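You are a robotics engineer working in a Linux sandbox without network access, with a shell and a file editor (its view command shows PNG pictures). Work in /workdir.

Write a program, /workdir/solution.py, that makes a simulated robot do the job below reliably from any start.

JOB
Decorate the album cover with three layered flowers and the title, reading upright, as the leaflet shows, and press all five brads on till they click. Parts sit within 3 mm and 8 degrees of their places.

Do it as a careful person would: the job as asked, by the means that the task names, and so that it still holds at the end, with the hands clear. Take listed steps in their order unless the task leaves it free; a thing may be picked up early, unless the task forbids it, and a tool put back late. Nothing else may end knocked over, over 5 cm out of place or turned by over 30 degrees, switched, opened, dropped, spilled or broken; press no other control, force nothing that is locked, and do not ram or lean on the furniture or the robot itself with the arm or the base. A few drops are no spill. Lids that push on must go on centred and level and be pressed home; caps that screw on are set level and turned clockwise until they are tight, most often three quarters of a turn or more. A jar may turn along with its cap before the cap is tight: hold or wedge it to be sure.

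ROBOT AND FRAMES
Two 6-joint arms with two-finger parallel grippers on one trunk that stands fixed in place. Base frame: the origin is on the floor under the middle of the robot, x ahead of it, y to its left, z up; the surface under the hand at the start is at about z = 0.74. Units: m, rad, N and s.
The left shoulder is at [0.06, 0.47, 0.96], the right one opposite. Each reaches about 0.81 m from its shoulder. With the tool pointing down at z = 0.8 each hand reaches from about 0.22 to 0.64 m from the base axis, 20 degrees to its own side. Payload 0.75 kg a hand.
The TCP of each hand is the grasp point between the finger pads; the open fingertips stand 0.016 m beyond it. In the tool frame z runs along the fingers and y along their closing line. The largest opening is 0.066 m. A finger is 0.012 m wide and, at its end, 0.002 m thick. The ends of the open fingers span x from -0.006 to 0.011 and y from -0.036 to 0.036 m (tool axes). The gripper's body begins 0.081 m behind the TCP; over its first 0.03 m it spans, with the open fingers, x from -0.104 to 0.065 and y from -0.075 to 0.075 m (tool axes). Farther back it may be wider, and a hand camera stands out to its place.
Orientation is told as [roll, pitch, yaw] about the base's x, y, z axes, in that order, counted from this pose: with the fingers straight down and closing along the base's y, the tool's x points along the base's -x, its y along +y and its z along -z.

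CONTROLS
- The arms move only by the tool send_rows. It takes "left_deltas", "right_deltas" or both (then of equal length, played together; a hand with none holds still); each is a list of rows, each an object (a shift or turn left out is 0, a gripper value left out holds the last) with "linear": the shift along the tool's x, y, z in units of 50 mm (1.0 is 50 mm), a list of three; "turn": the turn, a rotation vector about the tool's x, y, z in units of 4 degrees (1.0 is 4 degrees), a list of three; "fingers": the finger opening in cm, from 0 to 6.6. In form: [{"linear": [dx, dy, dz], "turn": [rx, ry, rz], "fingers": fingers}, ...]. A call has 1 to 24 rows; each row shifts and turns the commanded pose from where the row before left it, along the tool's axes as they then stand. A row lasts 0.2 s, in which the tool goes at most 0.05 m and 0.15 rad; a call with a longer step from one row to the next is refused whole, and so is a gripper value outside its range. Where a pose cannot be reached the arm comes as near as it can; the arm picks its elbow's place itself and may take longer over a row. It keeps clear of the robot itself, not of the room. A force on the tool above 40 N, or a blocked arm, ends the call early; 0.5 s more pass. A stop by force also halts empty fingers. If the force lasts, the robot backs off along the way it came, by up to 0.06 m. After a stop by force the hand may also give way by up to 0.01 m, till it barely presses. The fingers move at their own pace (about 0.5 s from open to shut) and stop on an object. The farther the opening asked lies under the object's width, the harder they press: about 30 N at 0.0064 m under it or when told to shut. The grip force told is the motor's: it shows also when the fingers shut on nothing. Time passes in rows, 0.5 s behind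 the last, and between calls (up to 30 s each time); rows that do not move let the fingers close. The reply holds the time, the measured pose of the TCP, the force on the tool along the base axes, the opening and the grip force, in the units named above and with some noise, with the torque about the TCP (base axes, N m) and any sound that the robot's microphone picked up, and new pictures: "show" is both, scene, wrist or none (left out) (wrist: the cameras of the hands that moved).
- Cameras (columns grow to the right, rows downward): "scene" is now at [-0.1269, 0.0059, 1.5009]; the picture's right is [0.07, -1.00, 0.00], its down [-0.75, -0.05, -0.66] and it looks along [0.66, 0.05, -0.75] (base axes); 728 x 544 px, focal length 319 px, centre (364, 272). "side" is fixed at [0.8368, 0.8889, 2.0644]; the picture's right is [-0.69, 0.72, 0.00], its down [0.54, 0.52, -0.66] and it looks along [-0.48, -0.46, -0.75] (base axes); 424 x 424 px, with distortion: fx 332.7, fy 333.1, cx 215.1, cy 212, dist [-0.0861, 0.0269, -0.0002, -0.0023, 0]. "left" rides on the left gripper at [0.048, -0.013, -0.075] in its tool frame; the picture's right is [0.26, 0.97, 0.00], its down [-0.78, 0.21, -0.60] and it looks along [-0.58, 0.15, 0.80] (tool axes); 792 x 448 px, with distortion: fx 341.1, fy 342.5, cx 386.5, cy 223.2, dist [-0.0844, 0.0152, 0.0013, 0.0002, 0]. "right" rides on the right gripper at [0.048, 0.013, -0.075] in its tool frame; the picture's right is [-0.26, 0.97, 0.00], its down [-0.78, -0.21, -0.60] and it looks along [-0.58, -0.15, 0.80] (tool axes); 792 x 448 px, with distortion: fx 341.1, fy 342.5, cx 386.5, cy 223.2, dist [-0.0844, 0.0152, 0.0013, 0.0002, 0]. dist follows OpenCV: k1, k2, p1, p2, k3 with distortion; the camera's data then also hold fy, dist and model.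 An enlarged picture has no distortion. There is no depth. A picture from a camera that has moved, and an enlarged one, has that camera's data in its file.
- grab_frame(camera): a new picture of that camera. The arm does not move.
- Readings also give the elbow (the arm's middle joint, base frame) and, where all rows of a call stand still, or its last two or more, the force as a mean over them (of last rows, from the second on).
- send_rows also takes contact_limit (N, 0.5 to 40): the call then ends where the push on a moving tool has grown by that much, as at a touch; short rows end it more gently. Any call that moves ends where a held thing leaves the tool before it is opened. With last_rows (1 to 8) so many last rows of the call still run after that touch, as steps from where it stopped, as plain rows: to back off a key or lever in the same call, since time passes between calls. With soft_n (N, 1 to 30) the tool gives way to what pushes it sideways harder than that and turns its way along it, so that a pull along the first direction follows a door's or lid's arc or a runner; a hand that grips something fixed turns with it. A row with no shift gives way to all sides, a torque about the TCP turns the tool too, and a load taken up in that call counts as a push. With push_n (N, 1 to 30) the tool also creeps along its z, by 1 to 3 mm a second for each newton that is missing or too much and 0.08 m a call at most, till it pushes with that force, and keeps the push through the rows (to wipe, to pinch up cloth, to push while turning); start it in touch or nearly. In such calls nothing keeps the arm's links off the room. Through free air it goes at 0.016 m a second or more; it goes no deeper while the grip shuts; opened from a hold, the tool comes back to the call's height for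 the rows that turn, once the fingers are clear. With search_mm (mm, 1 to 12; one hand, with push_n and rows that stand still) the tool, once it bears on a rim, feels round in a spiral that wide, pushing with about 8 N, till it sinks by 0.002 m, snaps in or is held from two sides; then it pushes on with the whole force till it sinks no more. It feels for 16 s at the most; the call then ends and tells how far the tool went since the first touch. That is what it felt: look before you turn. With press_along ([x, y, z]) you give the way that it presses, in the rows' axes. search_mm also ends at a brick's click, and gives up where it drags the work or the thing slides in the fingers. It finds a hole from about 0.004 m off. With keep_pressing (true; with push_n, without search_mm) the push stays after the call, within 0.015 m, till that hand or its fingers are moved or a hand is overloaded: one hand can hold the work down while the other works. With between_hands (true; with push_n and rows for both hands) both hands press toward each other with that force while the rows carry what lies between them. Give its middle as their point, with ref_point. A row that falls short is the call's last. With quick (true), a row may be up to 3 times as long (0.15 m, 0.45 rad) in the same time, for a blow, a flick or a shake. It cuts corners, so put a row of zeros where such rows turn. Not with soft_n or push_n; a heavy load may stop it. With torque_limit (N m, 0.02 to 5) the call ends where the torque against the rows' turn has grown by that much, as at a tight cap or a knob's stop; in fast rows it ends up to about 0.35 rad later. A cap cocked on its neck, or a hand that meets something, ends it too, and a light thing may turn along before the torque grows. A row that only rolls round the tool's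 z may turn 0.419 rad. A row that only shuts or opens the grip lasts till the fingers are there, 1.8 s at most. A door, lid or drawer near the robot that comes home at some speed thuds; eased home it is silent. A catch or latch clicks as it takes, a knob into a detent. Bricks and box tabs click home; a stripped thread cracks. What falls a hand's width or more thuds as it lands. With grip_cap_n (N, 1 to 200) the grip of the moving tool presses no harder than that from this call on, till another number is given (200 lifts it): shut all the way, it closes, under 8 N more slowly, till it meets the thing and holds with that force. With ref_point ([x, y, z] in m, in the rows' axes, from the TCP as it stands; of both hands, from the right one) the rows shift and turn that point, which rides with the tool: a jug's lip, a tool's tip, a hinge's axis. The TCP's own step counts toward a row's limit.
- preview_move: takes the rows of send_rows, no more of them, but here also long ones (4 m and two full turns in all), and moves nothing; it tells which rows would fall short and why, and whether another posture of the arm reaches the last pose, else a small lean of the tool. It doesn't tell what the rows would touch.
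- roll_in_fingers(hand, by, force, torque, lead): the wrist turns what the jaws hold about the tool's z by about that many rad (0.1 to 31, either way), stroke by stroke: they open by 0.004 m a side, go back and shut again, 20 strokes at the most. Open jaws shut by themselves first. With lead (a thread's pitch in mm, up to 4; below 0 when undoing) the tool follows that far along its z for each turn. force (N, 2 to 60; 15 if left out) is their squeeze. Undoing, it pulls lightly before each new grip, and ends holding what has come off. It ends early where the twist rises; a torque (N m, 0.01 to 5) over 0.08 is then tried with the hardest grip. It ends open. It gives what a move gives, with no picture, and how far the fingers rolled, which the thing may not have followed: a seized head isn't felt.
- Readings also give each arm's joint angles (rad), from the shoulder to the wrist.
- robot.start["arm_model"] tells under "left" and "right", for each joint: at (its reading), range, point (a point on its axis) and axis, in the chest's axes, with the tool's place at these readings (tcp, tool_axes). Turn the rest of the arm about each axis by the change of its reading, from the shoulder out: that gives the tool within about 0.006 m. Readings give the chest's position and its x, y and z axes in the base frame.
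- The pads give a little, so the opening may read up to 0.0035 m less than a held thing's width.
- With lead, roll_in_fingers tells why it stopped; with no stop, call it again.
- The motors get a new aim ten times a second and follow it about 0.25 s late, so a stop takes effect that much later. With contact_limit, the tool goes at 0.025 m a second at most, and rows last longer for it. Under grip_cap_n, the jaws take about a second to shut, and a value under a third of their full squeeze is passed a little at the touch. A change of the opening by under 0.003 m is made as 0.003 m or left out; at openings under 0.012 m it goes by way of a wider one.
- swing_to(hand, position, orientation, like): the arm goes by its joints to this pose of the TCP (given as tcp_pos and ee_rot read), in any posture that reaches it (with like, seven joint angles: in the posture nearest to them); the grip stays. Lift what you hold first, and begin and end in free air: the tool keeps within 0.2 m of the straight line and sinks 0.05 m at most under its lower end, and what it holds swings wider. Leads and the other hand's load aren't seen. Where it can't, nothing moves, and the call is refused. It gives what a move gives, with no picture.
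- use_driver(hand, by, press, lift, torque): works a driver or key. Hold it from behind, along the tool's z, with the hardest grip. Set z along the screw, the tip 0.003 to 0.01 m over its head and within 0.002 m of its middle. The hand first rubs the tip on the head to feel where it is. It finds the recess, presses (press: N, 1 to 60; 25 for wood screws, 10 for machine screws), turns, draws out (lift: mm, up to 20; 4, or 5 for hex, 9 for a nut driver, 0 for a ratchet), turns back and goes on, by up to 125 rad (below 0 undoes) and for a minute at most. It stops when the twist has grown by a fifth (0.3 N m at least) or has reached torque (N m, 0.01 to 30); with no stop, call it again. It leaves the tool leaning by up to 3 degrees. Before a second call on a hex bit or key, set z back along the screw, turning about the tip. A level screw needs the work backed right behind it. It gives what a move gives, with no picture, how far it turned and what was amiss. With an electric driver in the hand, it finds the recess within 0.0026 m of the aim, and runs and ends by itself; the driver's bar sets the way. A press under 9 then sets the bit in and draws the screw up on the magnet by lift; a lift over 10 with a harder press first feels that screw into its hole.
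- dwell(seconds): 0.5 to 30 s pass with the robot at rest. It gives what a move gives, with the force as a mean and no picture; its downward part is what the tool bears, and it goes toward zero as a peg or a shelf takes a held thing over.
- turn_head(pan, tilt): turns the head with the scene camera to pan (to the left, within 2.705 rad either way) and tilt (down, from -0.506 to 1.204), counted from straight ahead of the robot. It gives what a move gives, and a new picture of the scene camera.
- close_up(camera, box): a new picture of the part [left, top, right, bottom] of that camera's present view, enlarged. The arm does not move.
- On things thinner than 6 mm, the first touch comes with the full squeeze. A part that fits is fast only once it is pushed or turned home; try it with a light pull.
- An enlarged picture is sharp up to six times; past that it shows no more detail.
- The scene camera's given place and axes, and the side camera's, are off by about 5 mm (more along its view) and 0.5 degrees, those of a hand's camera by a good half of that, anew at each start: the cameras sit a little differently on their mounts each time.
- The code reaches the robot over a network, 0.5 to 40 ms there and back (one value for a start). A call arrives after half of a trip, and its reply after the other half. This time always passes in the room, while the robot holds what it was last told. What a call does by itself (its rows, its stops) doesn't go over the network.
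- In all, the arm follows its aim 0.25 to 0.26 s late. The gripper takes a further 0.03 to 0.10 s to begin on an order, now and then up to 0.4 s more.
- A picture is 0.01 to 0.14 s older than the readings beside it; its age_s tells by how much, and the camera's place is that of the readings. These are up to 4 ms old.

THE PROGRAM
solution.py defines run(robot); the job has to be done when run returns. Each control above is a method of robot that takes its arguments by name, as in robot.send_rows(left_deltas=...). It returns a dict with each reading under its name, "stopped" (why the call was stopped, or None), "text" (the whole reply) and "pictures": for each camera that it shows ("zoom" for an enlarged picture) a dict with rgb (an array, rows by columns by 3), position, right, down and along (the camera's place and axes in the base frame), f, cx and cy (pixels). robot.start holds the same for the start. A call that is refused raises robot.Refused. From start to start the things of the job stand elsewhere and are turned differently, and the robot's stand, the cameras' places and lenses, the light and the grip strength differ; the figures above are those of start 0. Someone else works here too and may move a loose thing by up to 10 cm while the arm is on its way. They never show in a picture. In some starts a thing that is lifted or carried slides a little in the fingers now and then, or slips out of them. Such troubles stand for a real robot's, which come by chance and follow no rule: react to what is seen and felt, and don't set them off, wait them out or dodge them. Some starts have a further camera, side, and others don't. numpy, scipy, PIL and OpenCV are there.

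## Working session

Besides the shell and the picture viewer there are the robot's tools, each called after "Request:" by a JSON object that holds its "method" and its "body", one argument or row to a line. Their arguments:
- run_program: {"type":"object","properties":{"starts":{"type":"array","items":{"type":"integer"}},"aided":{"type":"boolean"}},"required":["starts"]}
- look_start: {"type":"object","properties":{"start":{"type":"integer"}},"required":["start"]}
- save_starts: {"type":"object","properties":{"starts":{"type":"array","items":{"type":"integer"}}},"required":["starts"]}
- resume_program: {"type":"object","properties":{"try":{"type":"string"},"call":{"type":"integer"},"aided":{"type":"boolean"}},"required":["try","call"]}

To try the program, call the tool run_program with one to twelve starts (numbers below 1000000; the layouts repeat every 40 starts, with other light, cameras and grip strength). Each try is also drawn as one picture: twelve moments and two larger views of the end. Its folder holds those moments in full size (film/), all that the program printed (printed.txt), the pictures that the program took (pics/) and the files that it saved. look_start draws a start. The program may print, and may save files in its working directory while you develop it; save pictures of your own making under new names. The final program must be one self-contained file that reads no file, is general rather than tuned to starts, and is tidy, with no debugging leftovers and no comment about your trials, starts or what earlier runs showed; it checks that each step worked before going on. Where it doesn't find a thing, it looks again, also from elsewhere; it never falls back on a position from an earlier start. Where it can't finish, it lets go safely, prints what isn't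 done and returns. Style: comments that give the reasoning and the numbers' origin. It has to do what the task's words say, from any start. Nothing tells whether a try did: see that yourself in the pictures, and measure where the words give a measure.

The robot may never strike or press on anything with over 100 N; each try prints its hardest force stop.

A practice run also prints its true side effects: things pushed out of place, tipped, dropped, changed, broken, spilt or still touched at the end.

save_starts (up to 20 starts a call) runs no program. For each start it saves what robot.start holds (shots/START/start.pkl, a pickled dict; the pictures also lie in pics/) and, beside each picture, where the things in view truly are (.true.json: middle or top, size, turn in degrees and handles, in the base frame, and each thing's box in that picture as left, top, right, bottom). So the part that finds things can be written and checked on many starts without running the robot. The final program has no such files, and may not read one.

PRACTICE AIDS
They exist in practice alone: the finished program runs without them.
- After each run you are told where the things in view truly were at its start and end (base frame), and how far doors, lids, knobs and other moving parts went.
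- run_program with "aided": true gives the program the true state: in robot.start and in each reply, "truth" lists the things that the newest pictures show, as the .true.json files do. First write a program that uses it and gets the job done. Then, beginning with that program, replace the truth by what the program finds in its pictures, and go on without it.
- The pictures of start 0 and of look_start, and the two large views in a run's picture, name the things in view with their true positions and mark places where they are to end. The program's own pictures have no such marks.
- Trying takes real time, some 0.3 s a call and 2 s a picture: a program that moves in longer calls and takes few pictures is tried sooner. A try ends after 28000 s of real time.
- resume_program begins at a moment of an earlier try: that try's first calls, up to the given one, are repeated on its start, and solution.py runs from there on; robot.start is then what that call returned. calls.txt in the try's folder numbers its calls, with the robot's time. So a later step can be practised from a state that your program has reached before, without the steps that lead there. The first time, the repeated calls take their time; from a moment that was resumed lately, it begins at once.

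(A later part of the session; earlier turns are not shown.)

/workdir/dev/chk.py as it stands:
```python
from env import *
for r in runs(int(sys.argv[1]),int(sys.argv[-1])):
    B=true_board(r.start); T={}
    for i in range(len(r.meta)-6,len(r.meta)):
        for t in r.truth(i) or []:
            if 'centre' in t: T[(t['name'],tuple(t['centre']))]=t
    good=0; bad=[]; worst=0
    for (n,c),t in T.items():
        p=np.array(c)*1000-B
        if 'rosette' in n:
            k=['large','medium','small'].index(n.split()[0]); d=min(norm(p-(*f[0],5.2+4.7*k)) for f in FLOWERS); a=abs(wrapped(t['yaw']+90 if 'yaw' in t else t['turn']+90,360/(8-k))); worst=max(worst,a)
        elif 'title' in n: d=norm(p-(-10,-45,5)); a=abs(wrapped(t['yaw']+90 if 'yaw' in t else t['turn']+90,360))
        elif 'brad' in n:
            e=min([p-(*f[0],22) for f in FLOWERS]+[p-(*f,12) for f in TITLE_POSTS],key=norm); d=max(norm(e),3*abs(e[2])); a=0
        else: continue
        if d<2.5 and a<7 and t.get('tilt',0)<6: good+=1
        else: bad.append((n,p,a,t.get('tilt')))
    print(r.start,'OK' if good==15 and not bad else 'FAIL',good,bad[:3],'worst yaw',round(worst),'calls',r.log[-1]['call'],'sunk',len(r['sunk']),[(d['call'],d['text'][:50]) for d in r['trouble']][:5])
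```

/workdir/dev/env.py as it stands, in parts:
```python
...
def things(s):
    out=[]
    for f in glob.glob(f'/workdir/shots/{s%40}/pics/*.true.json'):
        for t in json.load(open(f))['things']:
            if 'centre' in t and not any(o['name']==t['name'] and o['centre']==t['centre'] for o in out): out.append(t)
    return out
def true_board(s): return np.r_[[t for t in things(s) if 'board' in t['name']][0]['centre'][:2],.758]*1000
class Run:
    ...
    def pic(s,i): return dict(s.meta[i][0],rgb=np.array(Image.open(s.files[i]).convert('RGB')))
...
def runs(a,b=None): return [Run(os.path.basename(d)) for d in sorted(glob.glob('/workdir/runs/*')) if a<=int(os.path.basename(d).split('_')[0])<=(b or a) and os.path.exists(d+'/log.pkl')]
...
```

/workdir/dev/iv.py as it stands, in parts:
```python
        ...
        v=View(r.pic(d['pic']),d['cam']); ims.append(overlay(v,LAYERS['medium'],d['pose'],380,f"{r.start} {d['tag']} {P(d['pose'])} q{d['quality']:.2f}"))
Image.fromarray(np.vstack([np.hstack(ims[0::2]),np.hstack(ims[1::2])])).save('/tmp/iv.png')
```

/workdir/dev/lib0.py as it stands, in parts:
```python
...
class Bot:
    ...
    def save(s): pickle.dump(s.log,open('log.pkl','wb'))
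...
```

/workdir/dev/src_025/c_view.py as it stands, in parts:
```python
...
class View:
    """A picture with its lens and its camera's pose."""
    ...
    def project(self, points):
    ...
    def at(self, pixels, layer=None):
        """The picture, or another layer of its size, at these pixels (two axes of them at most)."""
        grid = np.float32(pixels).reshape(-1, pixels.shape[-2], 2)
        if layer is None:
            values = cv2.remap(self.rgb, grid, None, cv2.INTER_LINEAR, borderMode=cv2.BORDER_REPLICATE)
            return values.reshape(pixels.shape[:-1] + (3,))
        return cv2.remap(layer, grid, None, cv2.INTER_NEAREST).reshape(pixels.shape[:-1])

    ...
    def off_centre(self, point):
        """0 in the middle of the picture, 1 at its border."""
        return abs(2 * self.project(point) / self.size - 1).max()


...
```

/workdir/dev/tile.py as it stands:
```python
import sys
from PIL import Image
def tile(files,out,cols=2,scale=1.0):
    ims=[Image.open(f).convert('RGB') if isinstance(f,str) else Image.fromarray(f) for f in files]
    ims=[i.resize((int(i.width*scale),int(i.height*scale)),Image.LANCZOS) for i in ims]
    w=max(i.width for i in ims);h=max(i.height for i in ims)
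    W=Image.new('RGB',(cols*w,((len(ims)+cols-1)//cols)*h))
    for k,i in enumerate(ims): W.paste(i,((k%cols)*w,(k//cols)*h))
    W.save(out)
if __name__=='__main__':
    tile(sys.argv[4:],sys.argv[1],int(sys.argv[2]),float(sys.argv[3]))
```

Request:
{"method": "run_program", "body": {
  "starts": [255,258,260,264,267,269,271,272,274,276,277,279],
  "aided": true
}}

```text
start 255: the program ran to its end; ended at 790 s after 559 calls; force stops 0; side effects: none; picture: runs/027_start255/film.png
truly, at the start (base frame, m): large paper rosette middle [0.495, 0.145, 0.772], turned -90.0 degrees; large paper rosette middle [0.315, 0.145, 0.772], turned -90.0 degrees; large paper rosette middle [0.405, 0.145, 0.772], turned -90.0 degrees; medium paper rosette middle [0.315, 0.055, 0.772], turned -90.0 degrees; medium paper rosette middle [0.405, 0.055, 0.772], turned -90.0 degrees; medium paper rosette middle [0.495, 0.055, 0.772], turned -90.0 degrees; small paper rosette middle [0.405, -0.37, 0.772], turned -90.0 degrees; small paper rosette middle [0.495, -0.37, 0.772], turned -90.0 degrees; small paper rosette middle [0.315, -0.37, 0.772], turned -90.0 degrees; title plate middle [0.3, -0.12, 0.77], turned -90.0 degrees; copper brad middle [0.355, -0.246, 0.763], turned -45.0 degrees; copper brad middle [0.578, -0.381, 0.763], turned 40.0 degrees; copper brad middle [0.525, -0.312, 0.763], turned 28.0 degrees; fern album cover middle [0.455, -0.12, 0.769], turned -90.0 degrees; cover project board middle [0.415, -0.12, 0.757], turned -90.0 degrees; flower cover leaflet middle [0.74, -0.202, 0.873], turned -79.0 degrees
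truly, at the end (base frame, m): large paper rosette middle [0.4, -0.063, 0.763], turned -90.0 degrees; large paper rosette middle [0.504, -0.076, 0.763], turned -90.0 degrees; large paper rosette middle [0.51, -0.176, 0.763], turned -91.0 degrees; medium paper rosette middle [0.4, -0.063, 0.768], turned -90.0 degrees; medium paper rosette middle [0.505, -0.075, 0.768], turned -90.0 degrees; medium paper rosette middle [0.51, -0.176, 0.768], turned -91.0 degrees; small paper rosette middle [0.399, -0.063, 0.772], turned -90.0 degrees; small paper rosette middle [0.505, -0.076, 0.772], turned -91.0 degrees; small paper rosette middle [0.51, -0.175, 0.772], turned -88.0 degrees; title plate middle [0.406, -0.165, 0.763], turned -90.0 degrees; copper brad middle [0.405, -0.202, 0.77], turned -26.0 degrees; copper brad middle [0.405, -0.128, 0.77], turned 15.0 degrees; copper brad middle [0.4, -0.062, 0.78], turned 156.0 degrees; copper brad middle [0.505, -0.075, 0.78], turned 80.0 degrees; copper brad middle [0.51, -0.175, 0.78], turned 51.0 degrees; cloth middle [0.624, 0.383, 0.746], its own corners [[0.486, 0.485, 0.743], [0.485, 0.278, 0.745], [0.775, 0.303, 0.741], [0.762, 0.441, 0.741]], 59% lying open
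Looking again: the fingers have missed the medium pink rosette.
real 2085 cpu 107 {'swing_to': [13, 67], 'turn_head+pic': [1, 4], 'close_up+pic': [12, 17], 'send_rows': [402, 1354], 'send_rows+pic': [131, 491]}

start 258: the program ran to its end; ended at 845 s after 557 calls; force stops 0; side effects: none; picture: runs/027_start258/film.png
truly, at the start (base frame, m): large paper rosette middle [0.545, 0.295, 0.772], turned -90.0 degrees; large paper rosette middle [0.365, 0.295, 0.772], turned -90.0 degrees; large paper rosette middle [0.455, 0.295, 0.772], turned -90.0 degrees; medium paper rosette middle [0.365, 0.205, 0.772], turned -90.0 degrees; medium paper rosette middle [0.455, 0.205, 0.772], turned -90.0 degrees; medium paper rosette middle [0.545, 0.205, 0.772], turned -90.0 degrees; small paper rosette middle [0.455, -0.22, 0.772], turned -90.0 degrees; small paper rosette middle [0.545, -0.22, 0.772], turned -90.0 degrees; small paper rosette middle [0.365, -0.22, 0.772], turned -90.0 degrees; title plate middle [0.35, 0.03, 0.77], turned -90.0 degrees; copper brad middle [0.332, -0.115, 0.763], turned -109.0 degrees; copper brad middle [0.329, -0.21, 0.763], turned 32.0 degrees; copper brad middle [0.336, -0.291, 0.763], turned 122.0 degrees; copper brad middle [0.436, -0.201, 0.763], turned -60.0 degrees; copper brad middle [0.618, -0.107, 0.763], turned 140.0 degrees; cover project board middle [0.465, 0.03, 0.757], turned -90.0 degrees
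truly, at the end (base frame, m): large paper rosette middle [0.449, 0.087, 0.763], turned -89.0 degrees; large paper rosette middle [0.554, 0.074, 0.763], turned -89.0 degrees; large paper rosette middle [0.56, -0.025, 0.763], turned -91.0 degrees; medium paper rosette middle [0.449, 0.087, 0.768], turned -89.0 degrees; medium paper rosette middle [0.554, 0.075, 0.768], turned -89.0 degrees; medium paper rosette middle [0.559, -0.025, 0.768], turned -90.0 degrees; small paper rosette middle [0.449, 0.087, 0.772], turned -91.0 degrees; small paper rosette middle [0.554, 0.074, 0.772], turned -91.0 degrees; small paper rosette middle [0.56, -0.026, 0.772], turned -91.0 degrees; title plate middle [0.454, -0.016, 0.763], turned -90.0 degrees; copper brad middle [0.554, 0.075, 0.78], turned -80.0 degrees; copper brad middle [0.449, 0.088, 0.78], turned 152.0 degrees; copper brad middle [0.454, 0.022, 0.77], turned -137.0 degrees; copper brad middle [0.559, -0.025, 0.78], turned 23.0 degrees; copper brad middle [0.454, -0.052, 0.77], turned 130.0 degrees; cloth middle [0.674, 0.533, 0.746], its own corners [[0.536, 0.636, 0.743], [0.535, 0.428, 0.745], [0.825, 0.453, 0.741], [0.811, 0.592, 0.741]], 59% lying open
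real 2265 cpu 125 {'swing_to': [19, 92], 'turn_head+pic': [1, 4], 'close_up+pic': [12, 15], 'send_rows': [397, 1461], 'send_rows+pic': [128, 493]}

start 260: the program ran to its end; ended at 773 s after 551 calls; force stops 0; side effects: none; picture: runs/027_start260/film.png
truly, at the start (base frame, m): large paper rosette middle [0.495, 0.145, 0.772], turned -90.0 degrees; large paper rosette middle [0.315, 0.145, 0.772], turned -90.0 degrees; large paper rosette middle [0.405, 0.145, 0.772], turned -90.0 degrees; medium paper rosette middle [0.315, 0.055, 0.772], turned -90.0 degrees; medium paper rosette middle [0.405, 0.055, 0.772], turned -90.0 degrees; medium paper rosette middle [0.495, 0.055, 0.772], turned -90.0 degrees; small paper rosette middle [0.405, -0.37, 0.772], turned -90.0 degrees; small paper rosette middle [0.495, -0.37, 0.772], turned -90.0 degrees; small paper rosette middle [0.315, -0.37, 0.772], turned -90.0 degrees; title plate middle [0.3, -0.12, 0.77], turned -90.0 degrees; copper brad middle [0.535, -0.372, 0.763], turned -10.0 degrees; copper brad middle [0.288, -0.324, 0.763], turned 141.0 degrees; copper brad middle [0.431, -0.33, 0.763], turned -2.0 degrees; copper brad middle [0.558, -0.333, 0.763], turned 74.0 degrees; copper brad middle [0.546, -0.404, 0.763], turned -46.0 degrees; cover project board middle [0.415, -0.12, 0.757], turned -90.0 degrees
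truly, at the end (base frame, m): large paper rosette middle [0.4, -0.062, 0.763], turned -90.0 degrees; large paper rosette middle [0.505, -0.076, 0.763], turned -90.0 degrees; large paper rosette middle [0.509, -0.175, 0.763], turned -90.0 degrees; medium paper rosette middle [0.399, -0.063, 0.768], turned -90.0 degrees; medium paper rosette middle [0.504, -0.076, 0.768], turned -90.0 degrees; medium paper rosette middle [0.51, -0.176, 0.768], turned -90.0 degrees; small paper rosette middle [0.399, -0.063, 0.772], turned -90.0 degrees; small paper rosette middle [0.504, -0.076, 0.772], turned -91.0 degrees; small paper rosette middle [0.509, -0.176, 0.772], turned -90.0 degrees; title plate middle [0.405, -0.165, 0.763], turned -90.0 degrees; copper brad middle [0.399, -0.063, 0.78], turned 36.0 degrees; copper brad middle [0.404, -0.203, 0.77], turned 152.0 degrees; copper brad middle [0.404, -0.129, 0.77], turned 28.0 degrees; copper brad middle [0.504, -0.076, 0.78], turned 107.0 degrees; copper brad middle [0.509, -0.176, 0.78], turned -13.0 degrees; cloth middle [0.624, 0.383, 0.746], its own corners [[0.486, 0.485, 0.743], [0.485, 0.278, 0.745], [0.775, 0.303, 0.741], [0.762, 0.441, 0.741]], 59% lying open
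real 2104 cpu 103 {'swing_to': [11, 58], 'turn_head+pic': [1, 3], 'close_up+pic': [12, 14], 'send_rows': [402, 1427], 'send_rows+pic': [125, 472]}

start 264: the program ran to its end; ended at 847 s after 580 calls; force stops 0; side effects: none; picture: runs/027_start264/film.png
truly, at the start (base frame, m): large paper rosette middle [0.545, 0.295, 0.772], turned -90.0 degrees; large paper rosette middle [0.365, 0.295, 0.772], turned -90.0 degrees; large paper rosette middle [0.455, 0.295, 0.772], turned -90.0 degrees; medium paper rosette middle [0.365, 0.205, 0.772], turned -90.0 degrees; medium paper rosette middle [0.455, 0.205, 0.772], turned -90.0 degrees; medium paper rosette middle [0.545, 0.205, 0.772], turned -90.0 degrees; small paper rosette middle [0.455, -0.22, 0.772], turned -90.0 degrees; small paper rosette middle [0.545, -0.22, 0.772], turned -90.0 degrees; small paper rosette middle [0.365, -0.22, 0.772], turned -90.0 degrees; title plate middle [0.35, 0.03, 0.77], turned -90.0 degrees; copper brad middle [0.485, -0.191, 0.763], turned -180.0 degrees; copper brad middle [0.343, -0.064, 0.763], turned 55.0 degrees; copper brad middle [0.586, -0.153, 0.763], turned 114.0 degrees; copper brad middle [0.311, -0.245, 0.763], turned 156.0 degrees; copper brad middle [0.415, -0.184, 0.763], turned -100.0 degrees; cover project board middle [0.465, 0.03, 0.757], turned -90.0 degrees
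truly, at the end (base frame, m): large paper rosette middle [0.449, 0.087, 0.763], turned -89.0 degrees; large paper rosette middle [0.554, 0.075, 0.763], turned -90.0 degrees; large paper rosette middle [0.559, -0.025, 0.763], turned -91.0 degrees; medium paper rosette middle [0.449, 0.087, 0.768], turned -89.0 degrees; medium paper rosette middle [0.554, 0.075, 0.768], turned -89.0 degrees; medium paper rosette middle [0.559, -0.025, 0.768], turned -91.0 degrees; small paper rosette middle [0.449, 0.088, 0.772], turned -91.0 degrees; small paper rosette middle [0.554, 0.075, 0.772], turned -91.0 degrees; small paper rosette middle [0.56, -0.025, 0.772], turned -89.0 degrees; title plate middle [0.454, -0.016, 0.763], turned -90.0 degrees; copper brad middle [0.449, 0.088, 0.78], turned -87.0 degrees; copper brad middle [0.554, 0.075, 0.78], turned 81.0 degrees; copper brad middle [0.56, -0.025, 0.78], turned 145.0 degrees; copper brad middle [0.455, -0.052, 0.77], turned -162.0 degrees; copper brad middle [0.454, 0.022, 0.77], turned -58.0 degrees; cloth middle [0.674, 0.533, 0.746], its own corners [[0.536, 0.636, 0.743], [0.535, 0.428, 0.745], [0.825, 0.453, 0.741], [0.811, 0.592, 0.741]], 59% lying open
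real 2192 cpu 125 {'swing_to': [19, 103], 'turn_head+pic': [1, 4], 'close_up+pic': [12, 15], 'send_rows': [420, 1441], 'send_rows+pic': [128, 444]}

start 267: the program ran to its end; ended at 1064 s after 624 calls; force stops 0; side effects: none; picture: runs/027_start267/film.png
truly, at the start (base frame, m): large paper rosette middle [0.545, 0.345, 0.772], turned -90.0 degrees; large paper rosette middle [0.365, 0.345, 0.772], turned -90.0 degrees; large paper rosette middle [0.455, 0.345, 0.772], turned -90.0 degrees; medium paper rosette middle [0.365, 0.255, 0.772], turned -90.0 degrees; medium paper rosette middle [0.455, 0.255, 0.772], turned -90.0 degrees; medium paper rosette middle [0.545, 0.255, 0.772], turned -90.0 degrees; small paper rosette middle [0.455, -0.17, 0.772], turned -90.0 degrees; small paper rosette middle [0.545, -0.17, 0.772], turned -90.0 degrees; small paper rosette middle [0.365, -0.17, 0.772], turned -90.0 degrees; title plate middle [0.35, 0.08, 0.77], turned -90.0 degrees; copper brad middle [0.558, -0.066, 0.763], turned -141.0 degrees; copper brad middle [0.611, -0.095, 0.763], turned -105.0 degrees; copper brad middle [0.607, -0.182, 0.763], turned 164.0 degrees; copper brad middle [0.507, -0.082, 0.763], turned -69.0 degrees; cover project board middle [0.465, 0.08, 0.757], turned -90.0 degrees; fern album cover middle [0.505, 0.08, 0.769], turned -90.0 degrees
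truly, at the end (base frame, m): large paper rosette middle [0.45, 0.139, 0.763], turned -90.0 degrees; large paper rosette middle [0.555, 0.126, 0.763], turned -90.0 degrees; large paper rosette middle [0.56, 0.025, 0.763], turned -91.0 degrees; medium paper rosette middle [0.449, 0.139, 0.768], turned -90.0 degrees; medium paper rosette middle [0.554, 0.125, 0.768], turned -90.0 degrees; medium paper rosette middle [0.559, 0.026, 0.768], turned -89.0 degrees; small paper rosette middle [0.449, 0.139, 0.772], turned -90.0 degrees; small paper rosette middle [0.554, 0.126, 0.772], turned -90.0 degrees; small paper rosette middle [0.559, 0.026, 0.772], turned -89.0 degrees; title plate middle [0.454, 0.036, 0.763], turned -90.0 degrees; copper brad middle [0.455, 0.073, 0.77], turned -84.0 degrees; copper brad middle [0.56, 0.026, 0.78], turned 154.0 degrees; copper brad middle [0.555, 0.126, 0.78], turned -19.0 degrees; cloth middle [0.674, 0.583, 0.746], its own corners [[0.536, 0.685, 0.743], [0.535, 0.478, 0.745], [0.825, 0.503, 0.741], [0.812, 0.641, 0.741]], 59% lying open; cover project board middle [0.465, 0.08, 0.757], turned -90.0 degrees; fern album cover middle [0.505, 0.081, 0.769], turned -90.0 degrees
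Stopped: the brad 5 could not be put in its place.
Not done: brad 5
real 2739 cpu 246 {'swing_to': [27, 133], 'turn_head+pic': [1, 3], 'close_up+pic': [18, 22], 'send_rows': [441, 1800], 'send_rows+pic': [137, 490]}

start 269: the program ran to its end; ended at 853 s after 587 calls; force stops 0; side effects: none; picture: runs/027_start269/film.png
truly, at the start (base frame, m): large paper rosette middle [0.595, 0.245, 0.772], turned -90.0 degrees; large paper rosette middle [0.415, 0.245, 0.772], turned -90.0 degrees; large paper rosette middle [0.505, 0.245, 0.772], turned -90.0 degrees; medium paper rosette middle [0.415, 0.155, 0.772], turned -90.0 degrees; medium paper rosette middle [0.505, 0.155, 0.772], turned -90.0 degrees; medium paper rosette middle [0.595, 0.155, 0.772], turned -90.0 degrees; small paper rosette middle [0.505, -0.27, 0.772], turned -90.0 degrees; small paper rosette middle [0.595, -0.27, 0.772], turned -90.0 degrees; small paper rosette middle [0.415, -0.27, 0.772], turned -90.0 degrees; title plate middle [0.4, -0.02, 0.77], turned -90.0 degrees; copper brad middle [0.616, -0.153, 0.763], turned 156.0 degrees; copper brad middle [0.602, -0.219, 0.763], turned 84.0 degrees; copper brad middle [0.363, -0.242, 0.763], turned 81.0 degrees; copper brad middle [0.466, -0.163, 0.763], turned -15.0 degrees; copper brad middle [0.377, -0.134, 0.763], turned 75.0 degrees; cover project board middle [0.515, -0.02, 0.757], turned -90.0 degrees
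truly, at the end (base frame, m): large paper rosette middle [0.499, 0.038, 0.763], turned -89.0 degrees; large paper rosette middle [0.604, 0.025, 0.763], turned -89.0 degrees; large paper rosette middle [0.61, -0.075, 0.763], turned -91.0 degrees; medium paper rosette middle [0.499, 0.038, 0.768], turned -89.0 degrees; medium paper rosette middle [0.605, 0.025, 0.768], turned -87.0 degrees; medium paper rosette middle [0.609, -0.076, 0.768], turned -91.0 degrees; small paper rosette middle [0.499, 0.037, 0.772], turned -92.0 degrees; small paper rosette middle [0.604, 0.024, 0.772], turned -89.0 degrees; small paper rosette middle [0.609, -0.076, 0.772], turned -89.0 degrees; title plate middle [0.504, -0.066, 0.763], turned -90.0 degrees; copper brad middle [0.609, -0.076, 0.78], turned 177.0 degrees; copper brad middle [0.499, 0.037, 0.78], turned 135.0 degrees; copper brad middle [0.504, -0.103, 0.77], turned 121.0 degrees; copper brad middle [0.504, -0.029, 0.77], turned 7.0 degrees; copper brad middle [0.604, 0.024, 0.78], turned 95.0 degrees; cloth middle [0.724, 0.483, 0.746], its own corners [[0.586, 0.585, 0.743], [0.585, 0.378, 0.745], [0.875, 0.403, 0.741], [0.862, 0.541, 0.741]], 59% lying open
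real 2312 cpu 118 {'swing_to': [17, 90], 'turn_head+pic': [1, 3], 'close_up+pic': [12, 12], 'send_rows': [429, 1563], 'send_rows+pic': [128, 488]}

start 271: the program ran to its end; ended at 860 s after 586 calls; force stops 0; side effects: none; picture: runs/027_start271/film.png
truly, at the start (base frame, m): large paper rosette middle [0.545, 0.245, 0.772], turned -90.0 degrees; large paper rosette middle [0.365, 0.245, 0.772], turned -90.0 degrees; large paper rosette middle [0.455, 0.245, 0.772], turned -90.0 degrees; medium paper rosette middle [0.365, 0.155, 0.772], turned -90.0 degrees; medium paper rosette middle [0.455, 0.155, 0.772], turned -90.0 degrees; medium paper rosette middle [0.545, 0.155, 0.772], turned -90.0 degrees; small paper rosette middle [0.455, -0.27, 0.772], turned -90.0 degrees; small paper rosette middle [0.545, -0.27, 0.772], turned -90.0 degrees; small paper rosette middle [0.365, -0.27, 0.772], turned -90.0 degrees; title plate middle [0.35, -0.02, 0.77], turned -90.0 degrees; copper brad middle [0.464, -0.159, 0.763], turned 117.0 degrees; copper brad middle [0.303, -0.081, 0.763], turned 66.0 degrees; copper brad middle [0.418, -0.222, 0.763], turned -159.0 degrees; copper brad middle [0.559, -0.241, 0.763], turned -8.0 degrees; copper brad middle [0.312, -0.253, 0.763], turned 87.0 degrees; cover project board middle [0.465, -0.02, 0.757], turned -90.0 degrees
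truly, at the end (base frame, m): large paper rosette middle [0.449, 0.037, 0.763], turned -89.0 degrees; large paper rosette middle [0.554, 0.025, 0.763], turned -90.0 degrees; large paper rosette middle [0.56, -0.076, 0.763], turned -91.0 degrees; medium paper rosette middle [0.449, 0.038, 0.768], turned -90.0 degrees; medium paper rosette middle [0.554, 0.025, 0.768], turned -90.0 degrees; medium paper rosette middle [0.559, -0.076, 0.768], turned -90.0 degrees; small paper rosette middle [0.449, 0.037, 0.772], turned -92.0 degrees; small paper rosette middle [0.554, 0.025, 0.772], turned -90.0 degrees; small paper rosette middle [0.56, -0.076, 0.772], turned -88.0 degrees; title plate middle [0.454, -0.066, 0.763], turned -90.0 degrees; copper brad middle [0.449, 0.037, 0.78], turned 112.0 degrees; copper brad middle [0.554, 0.024, 0.78], turned 119.0 degrees; copper brad middle [0.454, -0.029, 0.77], turned -176.0 degrees; copper brad middle [0.559, -0.076, 0.78], turned 18.0 degrees; copper brad middle [0.454, -0.103, 0.77], turned 62.0 degrees; cloth middle [0.674, 0.483, 0.746], its own corners [[0.536, 0.585, 0.743], [0.535, 0.378, 0.745], [0.825, 0.403, 0.741], [0.812, 0.541, 0.741]], 59% lying open
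real 2227 cpu 113 {'swing_to': [15, 76], 'turn_head+pic': [1, 4], 'close_up+pic': [12, 19], 'send_rows': [432, 1486], 'send_rows+pic': [126, 469]}

start 272: the program ran to its end; ended at 731 s after 515 calls; force stops 0; side effects: none; picture: runs/027_start272/film.png
truly, at the start (base frame, m): large paper rosette middle [0.545, 0.145, 0.772], turned -90.0 degrees; large paper rosette middle [0.365, 0.145, 0.772], turned -90.0 degrees; large paper rosette middle [0.455, 0.145, 0.772], turned -90.0 degrees; medium paper rosette middle [0.365, 0.055, 0.772], turned -90.0 degrees; medium paper rosette middle [0.455, 0.055, 0.772], turned -90.0 degrees; medium paper rosette middle [0.545, 0.055, 0.772], turned -90.0 degrees; small paper rosette middle [0.455, -0.37, 0.772], turned -90.0 degrees; small paper rosette middle [0.545, -0.37, 0.772], turned -90.0 degrees; small paper rosette middle [0.365, -0.37, 0.772], turned -90.0 degrees; title plate middle [0.35, -0.12, 0.77], turned -90.0 degrees; copper brad middle [0.472, -0.25, 0.763], turned -176.0 degrees; copper brad middle [0.352, -0.434, 0.763], turned 118.0 degrees; copper brad middle [0.557, -0.326, 0.763], turned 164.0 degrees; cover project board middle [0.465, -0.12, 0.757], turned -90.0 degrees; fern album cover middle [0.505, -0.12, 0.769], turned -90.0 degrees
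truly, at the end (base frame, m): large paper rosette middle [0.449, -0.062, 0.763], turned -89.0 degrees; large paper rosette middle [0.555, -0.076, 0.763], turned -90.0 degrees; large paper rosette middle [0.56, -0.175, 0.763], turned -90.0 degrees; medium paper rosette middle [0.449, -0.063, 0.768], turned -88.0 degrees; medium paper rosette middle [0.555, -0.075, 0.768], turned -89.0 degrees; medium paper rosette middle [0.559, -0.175, 0.768], turned -91.0 degrees; small paper rosette middle [0.449, -0.063, 0.772], turned -91.0 degrees; small paper rosette middle [0.554, -0.076, 0.772], turned -90.0 degrees; small paper rosette middle [0.559, -0.176, 0.772], turned -89.0 degrees; title plate middle [0.454, -0.166, 0.763], turned -90.0 degrees; copper brad middle [0.559, -0.175, 0.78], turned -159.0 degrees; copper brad middle [0.449, -0.062, 0.78], turned 108.0 degrees; copper brad middle [0.454, -0.128, 0.77], turned -27.0 degrees; copper brad middle [0.554, -0.075, 0.78], turned 167.0 degrees; copper brad middle [0.454, -0.202, 0.77], turned 67.0 degrees; cover project board middle [0.465, -0.12, 0.757], turned -90.0 degrees
real 2081 cpu 100 {'swing_to': [11, 49], 'turn_head+pic': [1, 3], 'close_up+pic': [12, 13], 'send_rows': [366, 1401], 'send_rows+pic': [125, 479]}

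start 274: the program ran to its end; ended at 835 s after 573 calls; force stops 0; side effects: none; picture: runs/027_start274/film.png
truly, at the start (base frame, m): large paper rosette middle [0.545, 0.245, 0.772], turned -90.0 degrees; large paper rosette middle [0.365, 0.245, 0.772], turned -90.0 degrees; large paper rosette middle [0.455, 0.245, 0.772], turned -90.0 degrees; medium paper rosette middle [0.365, 0.155, 0.772], turned -90.0 degrees; medium paper rosette middle [0.455, 0.155, 0.772], turned -90.0 degrees; medium paper rosette middle [0.545, 0.155, 0.772], turned -90.0 degrees; small paper rosette middle [0.455, -0.27, 0.772], turned -90.0 degrees; small paper rosette middle [0.545, -0.27, 0.772], turned -90.0 degrees; small paper rosette middle [0.365, -0.27, 0.772], turned -90.0 degrees; title plate middle [0.35, -0.02, 0.77], turned -90.0 degrees; copper brad middle [0.485, -0.15, 0.763], turned -17.0 degrees; copper brad middle [0.543, -0.247, 0.763], turned -29.0 degrees; copper brad middle [0.615, -0.299, 0.763], turned 170.0 degrees; copper brad middle [0.611, -0.172, 0.763], turned -40.0 degrees; copper brad middle [0.398, -0.23, 0.763], turned -58.0 degrees; cover project board middle [0.465, -0.02, 0.757], turned -90.0 degrees
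truly, at the end (base frame, m): large paper rosette middle [0.449, 0.038, 0.763], turned -89.0 degrees; large paper rosette middle [0.554, 0.025, 0.763], turned -90.0 degrees; large paper rosette middle [0.559, -0.076, 0.763], turned -91.0 degrees; medium paper rosette middle [0.449, 0.038, 0.768], turned -90.0 degrees; medium paper rosette middle [0.554, 0.025, 0.768], turned -90.0 degrees; medium paper rosette middle [0.559, -0.075, 0.768], turned -91.0 degrees; small paper rosette middle [0.449, 0.037, 0.772], turned -90.0 degrees; small paper rosette middle [0.554, 0.024, 0.772], turned -90.0 degrees; small paper rosette middle [0.559, -0.076, 0.772], turned -89.0 degrees; title plate middle [0.454, -0.066, 0.763], turned -90.0 degrees; copper brad middle [0.449, 0.037, 0.78], turned 20.0 degrees; copper brad middle [0.454, -0.029, 0.77], turned -4.0 degrees; copper brad middle [0.554, 0.024, 0.78], turned 150.0 degrees; copper brad middle [0.559, -0.076, 0.78], turned -30.0 degrees; copper brad middle [0.454, -0.103, 0.77], turned -42.0 degrees; cloth middle [0.674, 0.483, 0.746], its own corners [[0.536, 0.585, 0.743], [0.535, 0.378, 0.745], [0.825, 0.403, 0.741], [0.812, 0.541, 0.741]], 59% lying open
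Looking again: the right arm did not get through (stopped in row 3 (right hand): the held thing left the tool; the commanded pose is now the measured one).
real 2184 cpu 121 {'swing_to': [17, 80], 'turn_head+pic': [1, 3], 'close_up+pic': [12, 19], 'send_rows': [415, 1427], 'send_rows+pic': [128, 472]}

start 276: the program ran to its end; ended at 431 s after 192 calls; force stops 0; side effects: none; picture: runs/027_start276/film.png
truly, at the start (base frame, m): large paper rosette middle [0.495, 0.245, 0.772], turned -90.0 degrees; large paper rosette middle [0.315, 0.245, 0.772], turned -90.0 degrees; large paper rosette middle [0.405, 0.245, 0.772], turned -90.0 degrees; medium paper rosette middle [0.315, 0.155, 0.772], turned -90.0 degrees; medium paper rosette middle [0.405, 0.155, 0.772], turned -90.0 degrees; medium paper rosette middle [0.495, 0.155, 0.772], turned -90.0 degrees; small paper rosette middle [0.405, -0.27, 0.772], turned -90.0 degrees; small paper rosette middle [0.495, -0.27, 0.772], turned -90.0 degrees; small paper rosette middle [0.315, -0.27, 0.772], turned -90.0 degrees; title plate middle [0.3, -0.02, 0.77], turned -90.0 degrees; copper brad middle [0.412, -0.165, 0.763], turned -73.0 degrees; copper brad middle [0.426, -0.228, 0.763], turned 38.0 degrees; copper brad middle [0.266, -0.317, 0.763], turned 177.0 degrees; copper brad middle [0.543, -0.272, 0.763], turned 20.0 degrees; copper brad middle [0.294, -0.24, 0.763], turned 116.0 degrees; cover project board middle [0.415, -0.02, 0.757], turned -90.0 degrees
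truly, at the end (base frame, m): large paper rosette middle [0.495, 0.245, 0.772], turned -90.0 degrees; large paper rosette middle [0.506, 0.025, 0.763], turned -89.0 degrees; large paper rosette middle [0.494, -0.061, 0.772], turned -90.0 degrees; medium paper rosette middle [0.315, 0.155, 0.772], turned -90.0 degrees; medium paper rosette middle [0.405, 0.155, 0.772], turned -90.0 degrees; medium paper rosette middle [0.495, 0.155, 0.772], turned -90.0 degrees; small paper rosette middle [0.405, -0.27, 0.772], turned -90.0 degrees; small paper rosette middle [0.495, -0.27, 0.772], turned -90.0 degrees; small paper rosette middle [0.315, -0.27, 0.772], turned -90.0 degrees; title plate middle [0.3, -0.02, 0.77], turned -90.0 degrees; copper brad middle [0.412, -0.165, 0.763], turned -73.0 degrees; copper brad middle [0.426, -0.228, 0.763], turned 38.0 degrees; copper brad middle [0.266, -0.317, 0.763], turned 177.0 degrees; copper brad middle [0.543, -0.272, 0.763], turned 20.0 degrees; copper brad middle [0.294, -0.24, 0.763], turned 116.0 degrees; cloth middle [0.624, 0.483, 0.746], its own corners [[0.486, 0.585, 0.743], [0.485, 0.378, 0.745], [0.775, 0.403, 0.741], [0.762, 0.541, 0.741]], 59% lying open
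Looking again: the right arm did not get through (stopped in row 8 (right hand): the held thing left the tool; the commanded pose is now the measured one).
Looking again: the large red rosette is no longer where it was seen.
Stopped: the large red rosette could not be put in its place.
Not done: large red rosette, large white rosette, medium orange rosette, medium pink rosette, medium brown rosette, small white rosette, small yellow rosette, small teal rosette, title, brad 1, brad 2, brad 3, brad 4, brad 5
real 950 cpu 120 {'swing_to': [14, 73], 'turn_head+pic': [1, 3], 'close_up+pic': [24, 33], 'send_rows': [113, 526], 'send_rows+pic': [40, 132]}

start 277: the program ran to its end; ended at 804 s after 581 calls; force stops 0; side effects: none; picture: runs/027_start277/film.png
truly, at the start (base frame, m): large paper rosette middle [0.495, 0.195, 0.772], turned -90.0 degrees; large paper rosette middle [0.315, 0.195, 0.772], turned -90.0 degrees; large paper rosette middle [0.405, 0.195, 0.772], turned -90.0 degrees; medium paper rosette middle [0.315, 0.105, 0.772], turned -90.0 degrees; medium paper rosette middle [0.405, 0.105, 0.772], turned -90.0 degrees; medium paper rosette middle [0.495, 0.105, 0.772], turned -90.0 degrees; small paper rosette middle [0.405, -0.32, 0.772], turned -90.0 degrees; small paper rosette middle [0.495, -0.32, 0.772], turned -90.0 degrees; small paper rosette middle [0.315, -0.32, 0.772], turned -90.0 degrees; title plate middle [0.3, -0.07, 0.77], turned -90.0 degrees; copper brad middle [0.349, -0.196, 0.763], turned -129.0 degrees; copper brad middle [0.276, -0.206, 0.763], turned 17.0 degrees; copper brad middle [0.276, -0.383, 0.763], turned -152.0 degrees; copper brad middle [0.364, -0.288, 0.763], turned -47.0 degrees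; copper brad middle [0.277, -0.338, 0.763], turned -174.0 degrees; cover project board middle [0.415, -0.07, 0.757], turned -90.0 degrees
truly, at the end (base frame, m): large paper rosette middle [0.399, -0.012, 0.763], turned -89.0 degrees; large paper rosette middle [0.505, -0.025, 0.763], turned -91.0 degrees; large paper rosette middle [0.509, -0.125, 0.763], turned -90.0 degrees; medium paper rosette middle [0.4, -0.012, 0.768], turned -89.0 degrees; medium paper rosette middle [0.504, -0.025, 0.768], turned -90.0 degrees; medium paper rosette middle [0.51, -0.125, 0.768], turned -91.0 degrees; small paper rosette middle [0.399, -0.012, 0.772], turned -90.0 degrees; small paper rosette middle [0.504, -0.025, 0.772], turned -90.0 degrees; small paper rosette middle [0.51, -0.125, 0.772], turned -91.0 degrees; title plate middle [0.405, -0.114, 0.763], turned -90.0 degrees; copper brad middle [0.404, -0.152, 0.77], turned -133.0 degrees; copper brad middle [0.509, -0.125, 0.78], turned -31.0 degrees; copper brad middle [0.404, -0.078, 0.77], turned -157.0 degrees; copper brad middle [0.504, -0.025, 0.78], turned -92.0 degrees; copper brad middle [0.399, -0.012, 0.78], turned 151.0 degrees; cloth middle [0.624, 0.433, 0.746], its own corners [[0.486, 0.535, 0.743], [0.485, 0.328, 0.745], [0.775, 0.353, 0.741], [0.762, 0.491, 0.741]], 59% lying open
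real 2172 cpu 119 {'swing_to': [11, 57], 'turn_head+pic': [1, 3], 'close_up+pic': [12, 21], 'send_rows': [427, 1442], 'send_rows+pic': [130, 465]}

start 279: the program ran to its end; ended at 927 s after 655 calls; force stops 0; side effects: none; picture: runs/027_start279/film.png
truly, at the start (base frame, m): large paper rosette middle [0.545, 0.195, 0.772], turned -90.0 degrees; large paper rosette middle [0.365, 0.195, 0.772], turned -90.0 degrees; large paper rosette middle [0.455, 0.195, 0.772], turned -90.0 degrees; medium paper rosette middle [0.365, 0.105, 0.772], turned -90.0 degrees; medium paper rosette middle [0.455, 0.105, 0.772], turned -90.0 degrees; medium paper rosette middle [0.545, 0.105, 0.772], turned -90.0 degrees; small paper rosette middle [0.455, -0.32, 0.772], turned -90.0 degrees; small paper rosette middle [0.545, -0.32, 0.772], turned -90.0 degrees; small paper rosette middle [0.365, -0.32, 0.772], turned -90.0 degrees; title plate middle [0.35, -0.07, 0.77], turned -90.0 degrees; copper brad middle [0.36, -0.288, 0.763], turned -41.0 degrees; copper brad middle [0.457, -0.286, 0.763], turned 11.0 degrees; copper brad middle [0.38, -0.24, 0.763], turned -117.0 degrees; copper brad middle [0.547, -0.29, 0.763], turned 167.0 degrees; copper brad middle [0.341, -0.211, 0.763], turned 87.0 degrees; cover project board middle [0.465, -0.07, 0.757], turned -90.0 degrees
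truly, at the end (base frame, m): large paper rosette middle [0.451, -0.012, 0.763], turned -90.0 degrees; large paper rosette middle [0.556, -0.025, 0.763], turned -91.0 degrees; large paper rosette middle [0.56, -0.125, 0.763], turned -90.0 degrees; medium paper rosette middle [0.451, -0.012, 0.768], turned -90.0 degrees; medium paper rosette middle [0.556, -0.025, 0.768], turned -91.0 degrees; medium paper rosette middle [0.56, -0.124, 0.768], turned -91.0 degrees; small paper rosette middle [0.451, -0.012, 0.772], turned -90.0 degrees; small paper rosette middle [0.556, -0.025, 0.772], turned -91.0 degrees; small paper rosette middle [0.56, -0.125, 0.772], turned -88.0 degrees; title plate middle [0.455, -0.115, 0.763], turned -90.0 degrees; copper brad middle [0.455, -0.152, 0.77], turned -26.0 degrees; copper brad middle [0.56, -0.125, 0.78], turned 10.0 degrees; copper brad middle [0.45, -0.012, 0.78], turned -150.0 degrees; copper brad middle [0.555, -0.025, 0.78], turned 128.0 degrees; copper brad middle [0.455, -0.078, 0.77], turned 62.0 degrees; cloth middle [0.674, 0.433, 0.746], its own corners [[0.536, 0.536, 0.743], [0.535, 0.328, 0.745], [0.825, 0.353, 0.741], [0.811, 0.492, 0.741]], 59% lying open
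Looking again: the fingers have missed the large red rosette.
real 2513 cpu 137 {'swing_to': [15, 64], 'turn_head+pic': [1, 3], 'close_up+pic': [12, 20], 'send_rows': [475, 1660], 'send_rows+pic': [152, 562]}
```

```bash
cd /workdir/dev; rm -rf src_027; cp -r ../src src_027; python chk.py 27 | cut -c1-200; ./tlf 027_start276 85 200 | cut -c1-230 | awk '!/missing/ || n++<6' | head -40; python - <<'E'
from env import *
r=Run('027_start267'); B=true_board(267); seen={}
for d in r['call']:
    for t in d['reply'].get('truth') or []:
        if 'brad' in t['name'] and t['centre'][2]<0.766:
            seen.setdefault(tuple((np.array(t['centre'])*1000-B).round(-1)),[]).append((d['call'],np.array(t['centre'])*1000-B))
for k,v in seen.items(): print(v[0][1],[c for c,_ in v][:6],[c for c,_ in v][-8:])
E
```

```text
255 OK 15 [] worst yaw 2 calls 559 sunk 15 [(189, 'the fingers have missed the medium pink rosette')]
258 OK 15 [] worst yaw 1 calls 557 sunk 15 []
260 OK 15 [] worst yaw 1 calls 551 sunk 15 []
264 OK 15 [] worst yaw 1 calls 580 sunk 15 []
267 FAIL 14 [('copper brad', array([170., -54., -11.]), 0, 90)] worst yaw 1 calls 624 sunk 14 []
269 OK 15 [] worst yaw 3 calls 587 sunk 15 []
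271 OK 15 [] worst yaw 2 calls 586 sunk 15 []
272 OK 15 [] worst yaw 2 calls 515 sunk 15 []
274 OK 15 [] worst yaw 1 calls 573 sunk 15 [(190, 'the right arm did not get through (stopped in row ')]
276 FAIL 1 [('large paper rosette', array([ 80., 265.,  14.]), 0.0, 0), ('large paper rosette', array([ 79., -41.,  14.]), 0.0, 24), ('medium paper rosette', array([-100.,  175.,   14.]), 0.0, 0)] wor
277 OK 15 [] worst yaw 1 calls 581 sunk 16 []
279 OK 15 [] worst yaw 2 calls 655 sunk 16 [(105, 'the fingers have missed the large red rosette')]
87 found pic 22 pose[-120. 91.8 2.5 0.7] quality 0.82 TRUE[-120. 92. 2.] 0.0 t0
91 gripped pic 23 pose[-120. 92. 2.5 0.7] quality 0.82 before[-119.9 89. 1.2 -89. ] toe[-120. 89.1 1.2 -89.1] take[-120. 89.1 1.2 -89.3] width 48.60 TRUE[-120. 92. 2.] 0.0 t0
94 trouble text the right arm did not get through (stopped in row 8 (right hand): the held thing left the tool; the commanded pose is now the measured one)
99 missing pic 24 pose[ 94.9 -55.8 49. 0.3] TRUE[ 79. -41. 14.] 0.0 t24
107 SURVEY
110 missing pic 31 pose[ 88.2 -147. 2.5 -0. ] TRUE[ 79. -41. 14.] 0.0 t24
110 missing pic 31 pose[ 88.2 -77. 2.5 -0. ] TRUE[ 79. -41. 14.] 0.0 t24
110 missing pic 31 pose[88.2 -7. 2.5 -0. ] TRUE[ 79. -41. 14.] 0.0 t24
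110 missing pic 31 pose[ 158.2 -147. 2.5 -0. ] TRUE[ 79. -41. 14.] 0.0 t24
110 missing pic 31 pose[158.2 -77. 2.5 -0. ] TRUE[ 79. -41. 14.] 0.0 t24
112 found pic 32 pose[ 78.8 -42.9 10.8 19.9] quality 0.55 lean 41.62 TRUE[ 79. -41. 14.] 0.0 t24
112 MOVE large red rosette 6.8 right [ 81.3 -41.4 11.5] (-145, -12) [ -48.2 -178. 1.2] (-132, 27)
114 trouble text the large red rosette is no longer where it was seen
124 SURVEY
[  93. -146.    5.] [1, 2, 3, 4, 5, 6] [461, 462, 463, 464, 465, 466, 467, 468]
[ 146. -175.    5.] [1, 2, 3, 4, 5, 6] [508, 509, 510, 511, 512, 513, 514, 515]
[ 142. -262.    5.] [1, 2, 3, 4, 5, 6] [423, 424, 425, 426, 427, 428, 429, 430]
[  42. -162.    5.] [1, 2, 3, 4, 5, 6] [373, 374, 375, 376, 377, 378, 379, 380]
[170. -54. -11.] [8, 12, 13, 14, 15, 16] [584, 585, 586, 587, 588, 589, 590, 623]
[-123.  -83.    5.] [385, 386, 387, 388, 389, 390] [479, 480, 481, 482, 483, 484, 485, 486]
[-123.  -82.    6.] [400, 473, 487] [400, 473, 487]
[ 146. -174.    5.] [516] [516]
```

```bash
cd /workdir/dev; python - <<'E'
from env import *
r=Run('027_start276'); ims=[]
cams={d['pic']:d['cam'] for d in r['missing']+r['found']}
def crop(r,i,cam,p,half):
    v=View(r.pic(i),cam); uv=v.project(np.array(p,float)); g=np.stack(np.meshgrid(np.arange(380),np.arange(380)),-1); im=v.at((g-190)*half/190+uv).astype(np.uint8); cv2.putText(im,f'{r.start} pic {i} {uv.round()}',(3,14),0,.5,(255,255,255)); return im,v.off_centre(np.array(p,float))
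for i in sorted(cams):
    if i>=24:
        im,o=crop(r,i,cams[i],(79,-41,14),110)
        if o<0.9: ims.append(im)
ims=ims[:4]
r=Run('027_start267')
cams={d['pic']:d['cam'] for d in r['missing']}
for i in sorted(cams):
    im,o=crop(r,i,cams[i],(170,-54,-11),60); print(i,cams[i][:3,3],round(o,2))
    if o<1: ims.append(im)
while len(ims)<8: ims.append(ims[0]*0)
Image.fromarray(np.vstack([np.hstack(ims[:4]),np.hstack(ims[4:8])])).save('/tmp/iv.png')
E
```

```text
125 [ 168.98 -211.21  149.69] 1.07
132 [ 158.   -206.81  181.33] 1.05
133 [ 158.58 -338.93  183.01] 1.35
134 [135.3  -25.03 182.18] 0.26
135 [  20.18 -207.2   181.9 ] 2.0
136 [  16.94 -338.53  182.64] 2.65
137 [ 25.35 -64.7  183.38] 0.76
138 [163.94  80.38 184.02] 0.94
139 [-119.84 -203.24  183.03] 2.86
140 [ 26.06  77.51 183.43] 1.83
141 [-122.81 -336.85  180.53] 4.56
142 [-112.38  -68.7   182.67] 1.6
143 [-113.7    76.88  182.55] 2.72
144 [161.2  214.22 184.64] 1.21
145 [ 23.93 211.13 184.31] 2.4
146 [-114.98  208.28  186.09] 3.96
147 [158.88 345.82 182.29] 1.17
148 [ 18.96 344.2  182.9 ] 2.18
149 [-118.36  344.2   187.94] 3.64
```

View /tmp/iv.png

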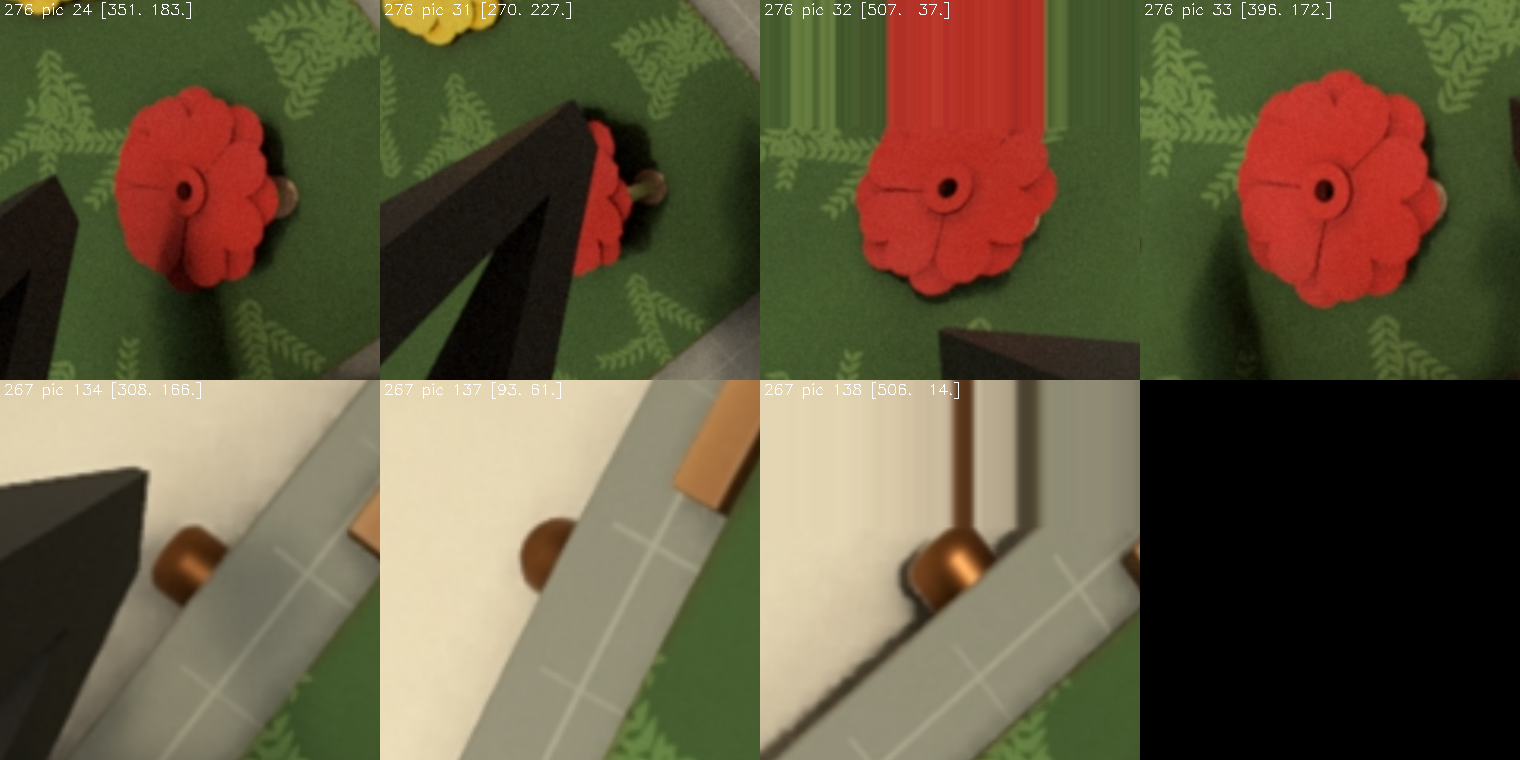

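```bash
cd /workdir/dev; cat t10.py; python - <<'E'
from env import *
R=runs(16,27)
for L in range(40):
    B=true_board(L); br=[(np.array(t['centre'])*1000-B,t.get('tilt',0),t.get('yaw',t.get('turn'))) for t in things(L) if 'brad' in t['name']]
    if len(br)<5:
      for r in R:
        if r.start%40!=L: continue
        first=min([d['call'] for d in r['move'] if 'brad' in d['name']]+[9999])
        for d in r['call']:
            for t in d['reply'].get('truth') or []:
                p=np.array(t.get('centre',[0,0,0]))*1000-B
                if 'brad' in t['name'] and (d['call']<=first or p[2]<0) and len(br)<5 and all(norm(p-q[0])>8 for q in br): br.append((p,t.get('tilt',0),t['yaw']))
    odd=[(p.round().tolist(),t,y) for p,t,y in br if p[2]<4 or t>5]
    if odd or len(br)!=5: print(L,B[:2],len(br),odd)
E
```

```text
from env import *
import sys
def NOTE(*a,**k): pass
def fake(s):
    st=pickle.load(open(f'/workdir/shots/{s}/start.pkl','rb')); J=Job(type('F',(),{'start':st})); J.board=shift(*true_board(s))
    for a in J.arms: a.board=J.board; a.q=Arm.PARKED
    def fp(v,near,tip): p=shift(*near,3); J.posts.append(Block(p,0,0,2.5,tip)); return p
    J.find_post=fp; J.list_parts(None)
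    P={f'{n} {c} rosette':(x,y,14.5) for n,y,cs in(('large',265,'white red yellow'),('medium',175,'pink orange brown'),('small',-250,'white teal yellow')) for x,c in zip((80,-10,-100),cs.split())}; P['title']=(-115,0,12)
    br=[t for t in things(s) if 'brad' in t['name']]
    if s==28: br.insert(0,{'centre':[.638,-.2,.745]})
    for p in J.parts:
        if p.name in P: p.pose=shift(*P[p.name])
        elif br: t=br.pop(); p.pose=shift(*(np.array(t['centre'])*1000-true_board(s)))@turn(Y,-np.radians(round(t.get('tilt',0)/90)*90))
        p.known=p.pose is not None
    return J
def ht(T):
    return round(np.degrees(np.arctan2(T[0,1],-T[1,1]))),round(np.degrees(np.arcsin(T[2,0]))),round(np.degrees(np.arcsin(T[2,1])))
if __name__=='__main__':
  for s in [int(a) for a in sys.argv[1:] if a[0]!='-']:
    J=fake(s); print('start',s,J.board[:2,3])
    for p in J.parts:
        if p.pose is None: continue
        if '-b' in sys.argv and 'brad' not in p.name: p.done=True; p.pose=p.place; continue
        line=f'  {p.name:22s}{p.pose[:3,3]}'
        worst=0
        for k in range(9):
            t=time.time()
            try: m=next_move(p,J.arms,J.blocks(p))
            except Trouble as e: line+=' '+str(e); worst=99; break
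            line+=f' | {m.cost:.1f} {m.arm.hand[0]} {ht(m.take)}>{ht(m.put)} {time.time()-t:.1f}s'; p.pose=m.station.pose if m.station else m.put@inv(m.take)@p.pose; m.arm.q=m.arm.joints_for(m.put)
            worst=max(worst,m.cost)
            if np.isinf(m.cost): break
            if not m.station: line+=' SLIDE'; worst=99
            elif m.station.final: line+=f' z{p.pose[2,3]}'; break
            line+=str(p.pose[:2,3])
        p.done=True; p.pose=p.place
        if worst>12: print(line)
0 [465.  30.] 5 [([184.0, -215.0, -13.0], 180, 51.0)]
10 [415. -70.] 5 [([178.0, -56.0, -13.0], 0, -39.0)]
11 [415.  30.] 5 [([200.0, -147.0, -11.0], 90, 46.0)]
21 [465. -20.] 5 [([180.0, -72.0, -13.0], 0, 61.0), ([182.0, -275.0, -13.0], 180, -112.0)]
25 [415. -20.] 5 [([182.0, -176.0, -13.0], 180, 121.0)]
27 [465.  80.] 5 [([170.0, -54.0, -11.0], 90, -89.0)]
28 [465.  30.] 5 [([173.0, -230.0, -13.0], 0, 44.0)]
33 [415. -20.] 5 [([173.0, -129.0, -13.0], 0, 89.0)]
35 [465. -20.] 5 [([181.0, -101.0, -13.0], 0, -132.0)]
38 [465. -20.] 5 [([182.0, -72.0, -13.0], 0, 4.0)]
```

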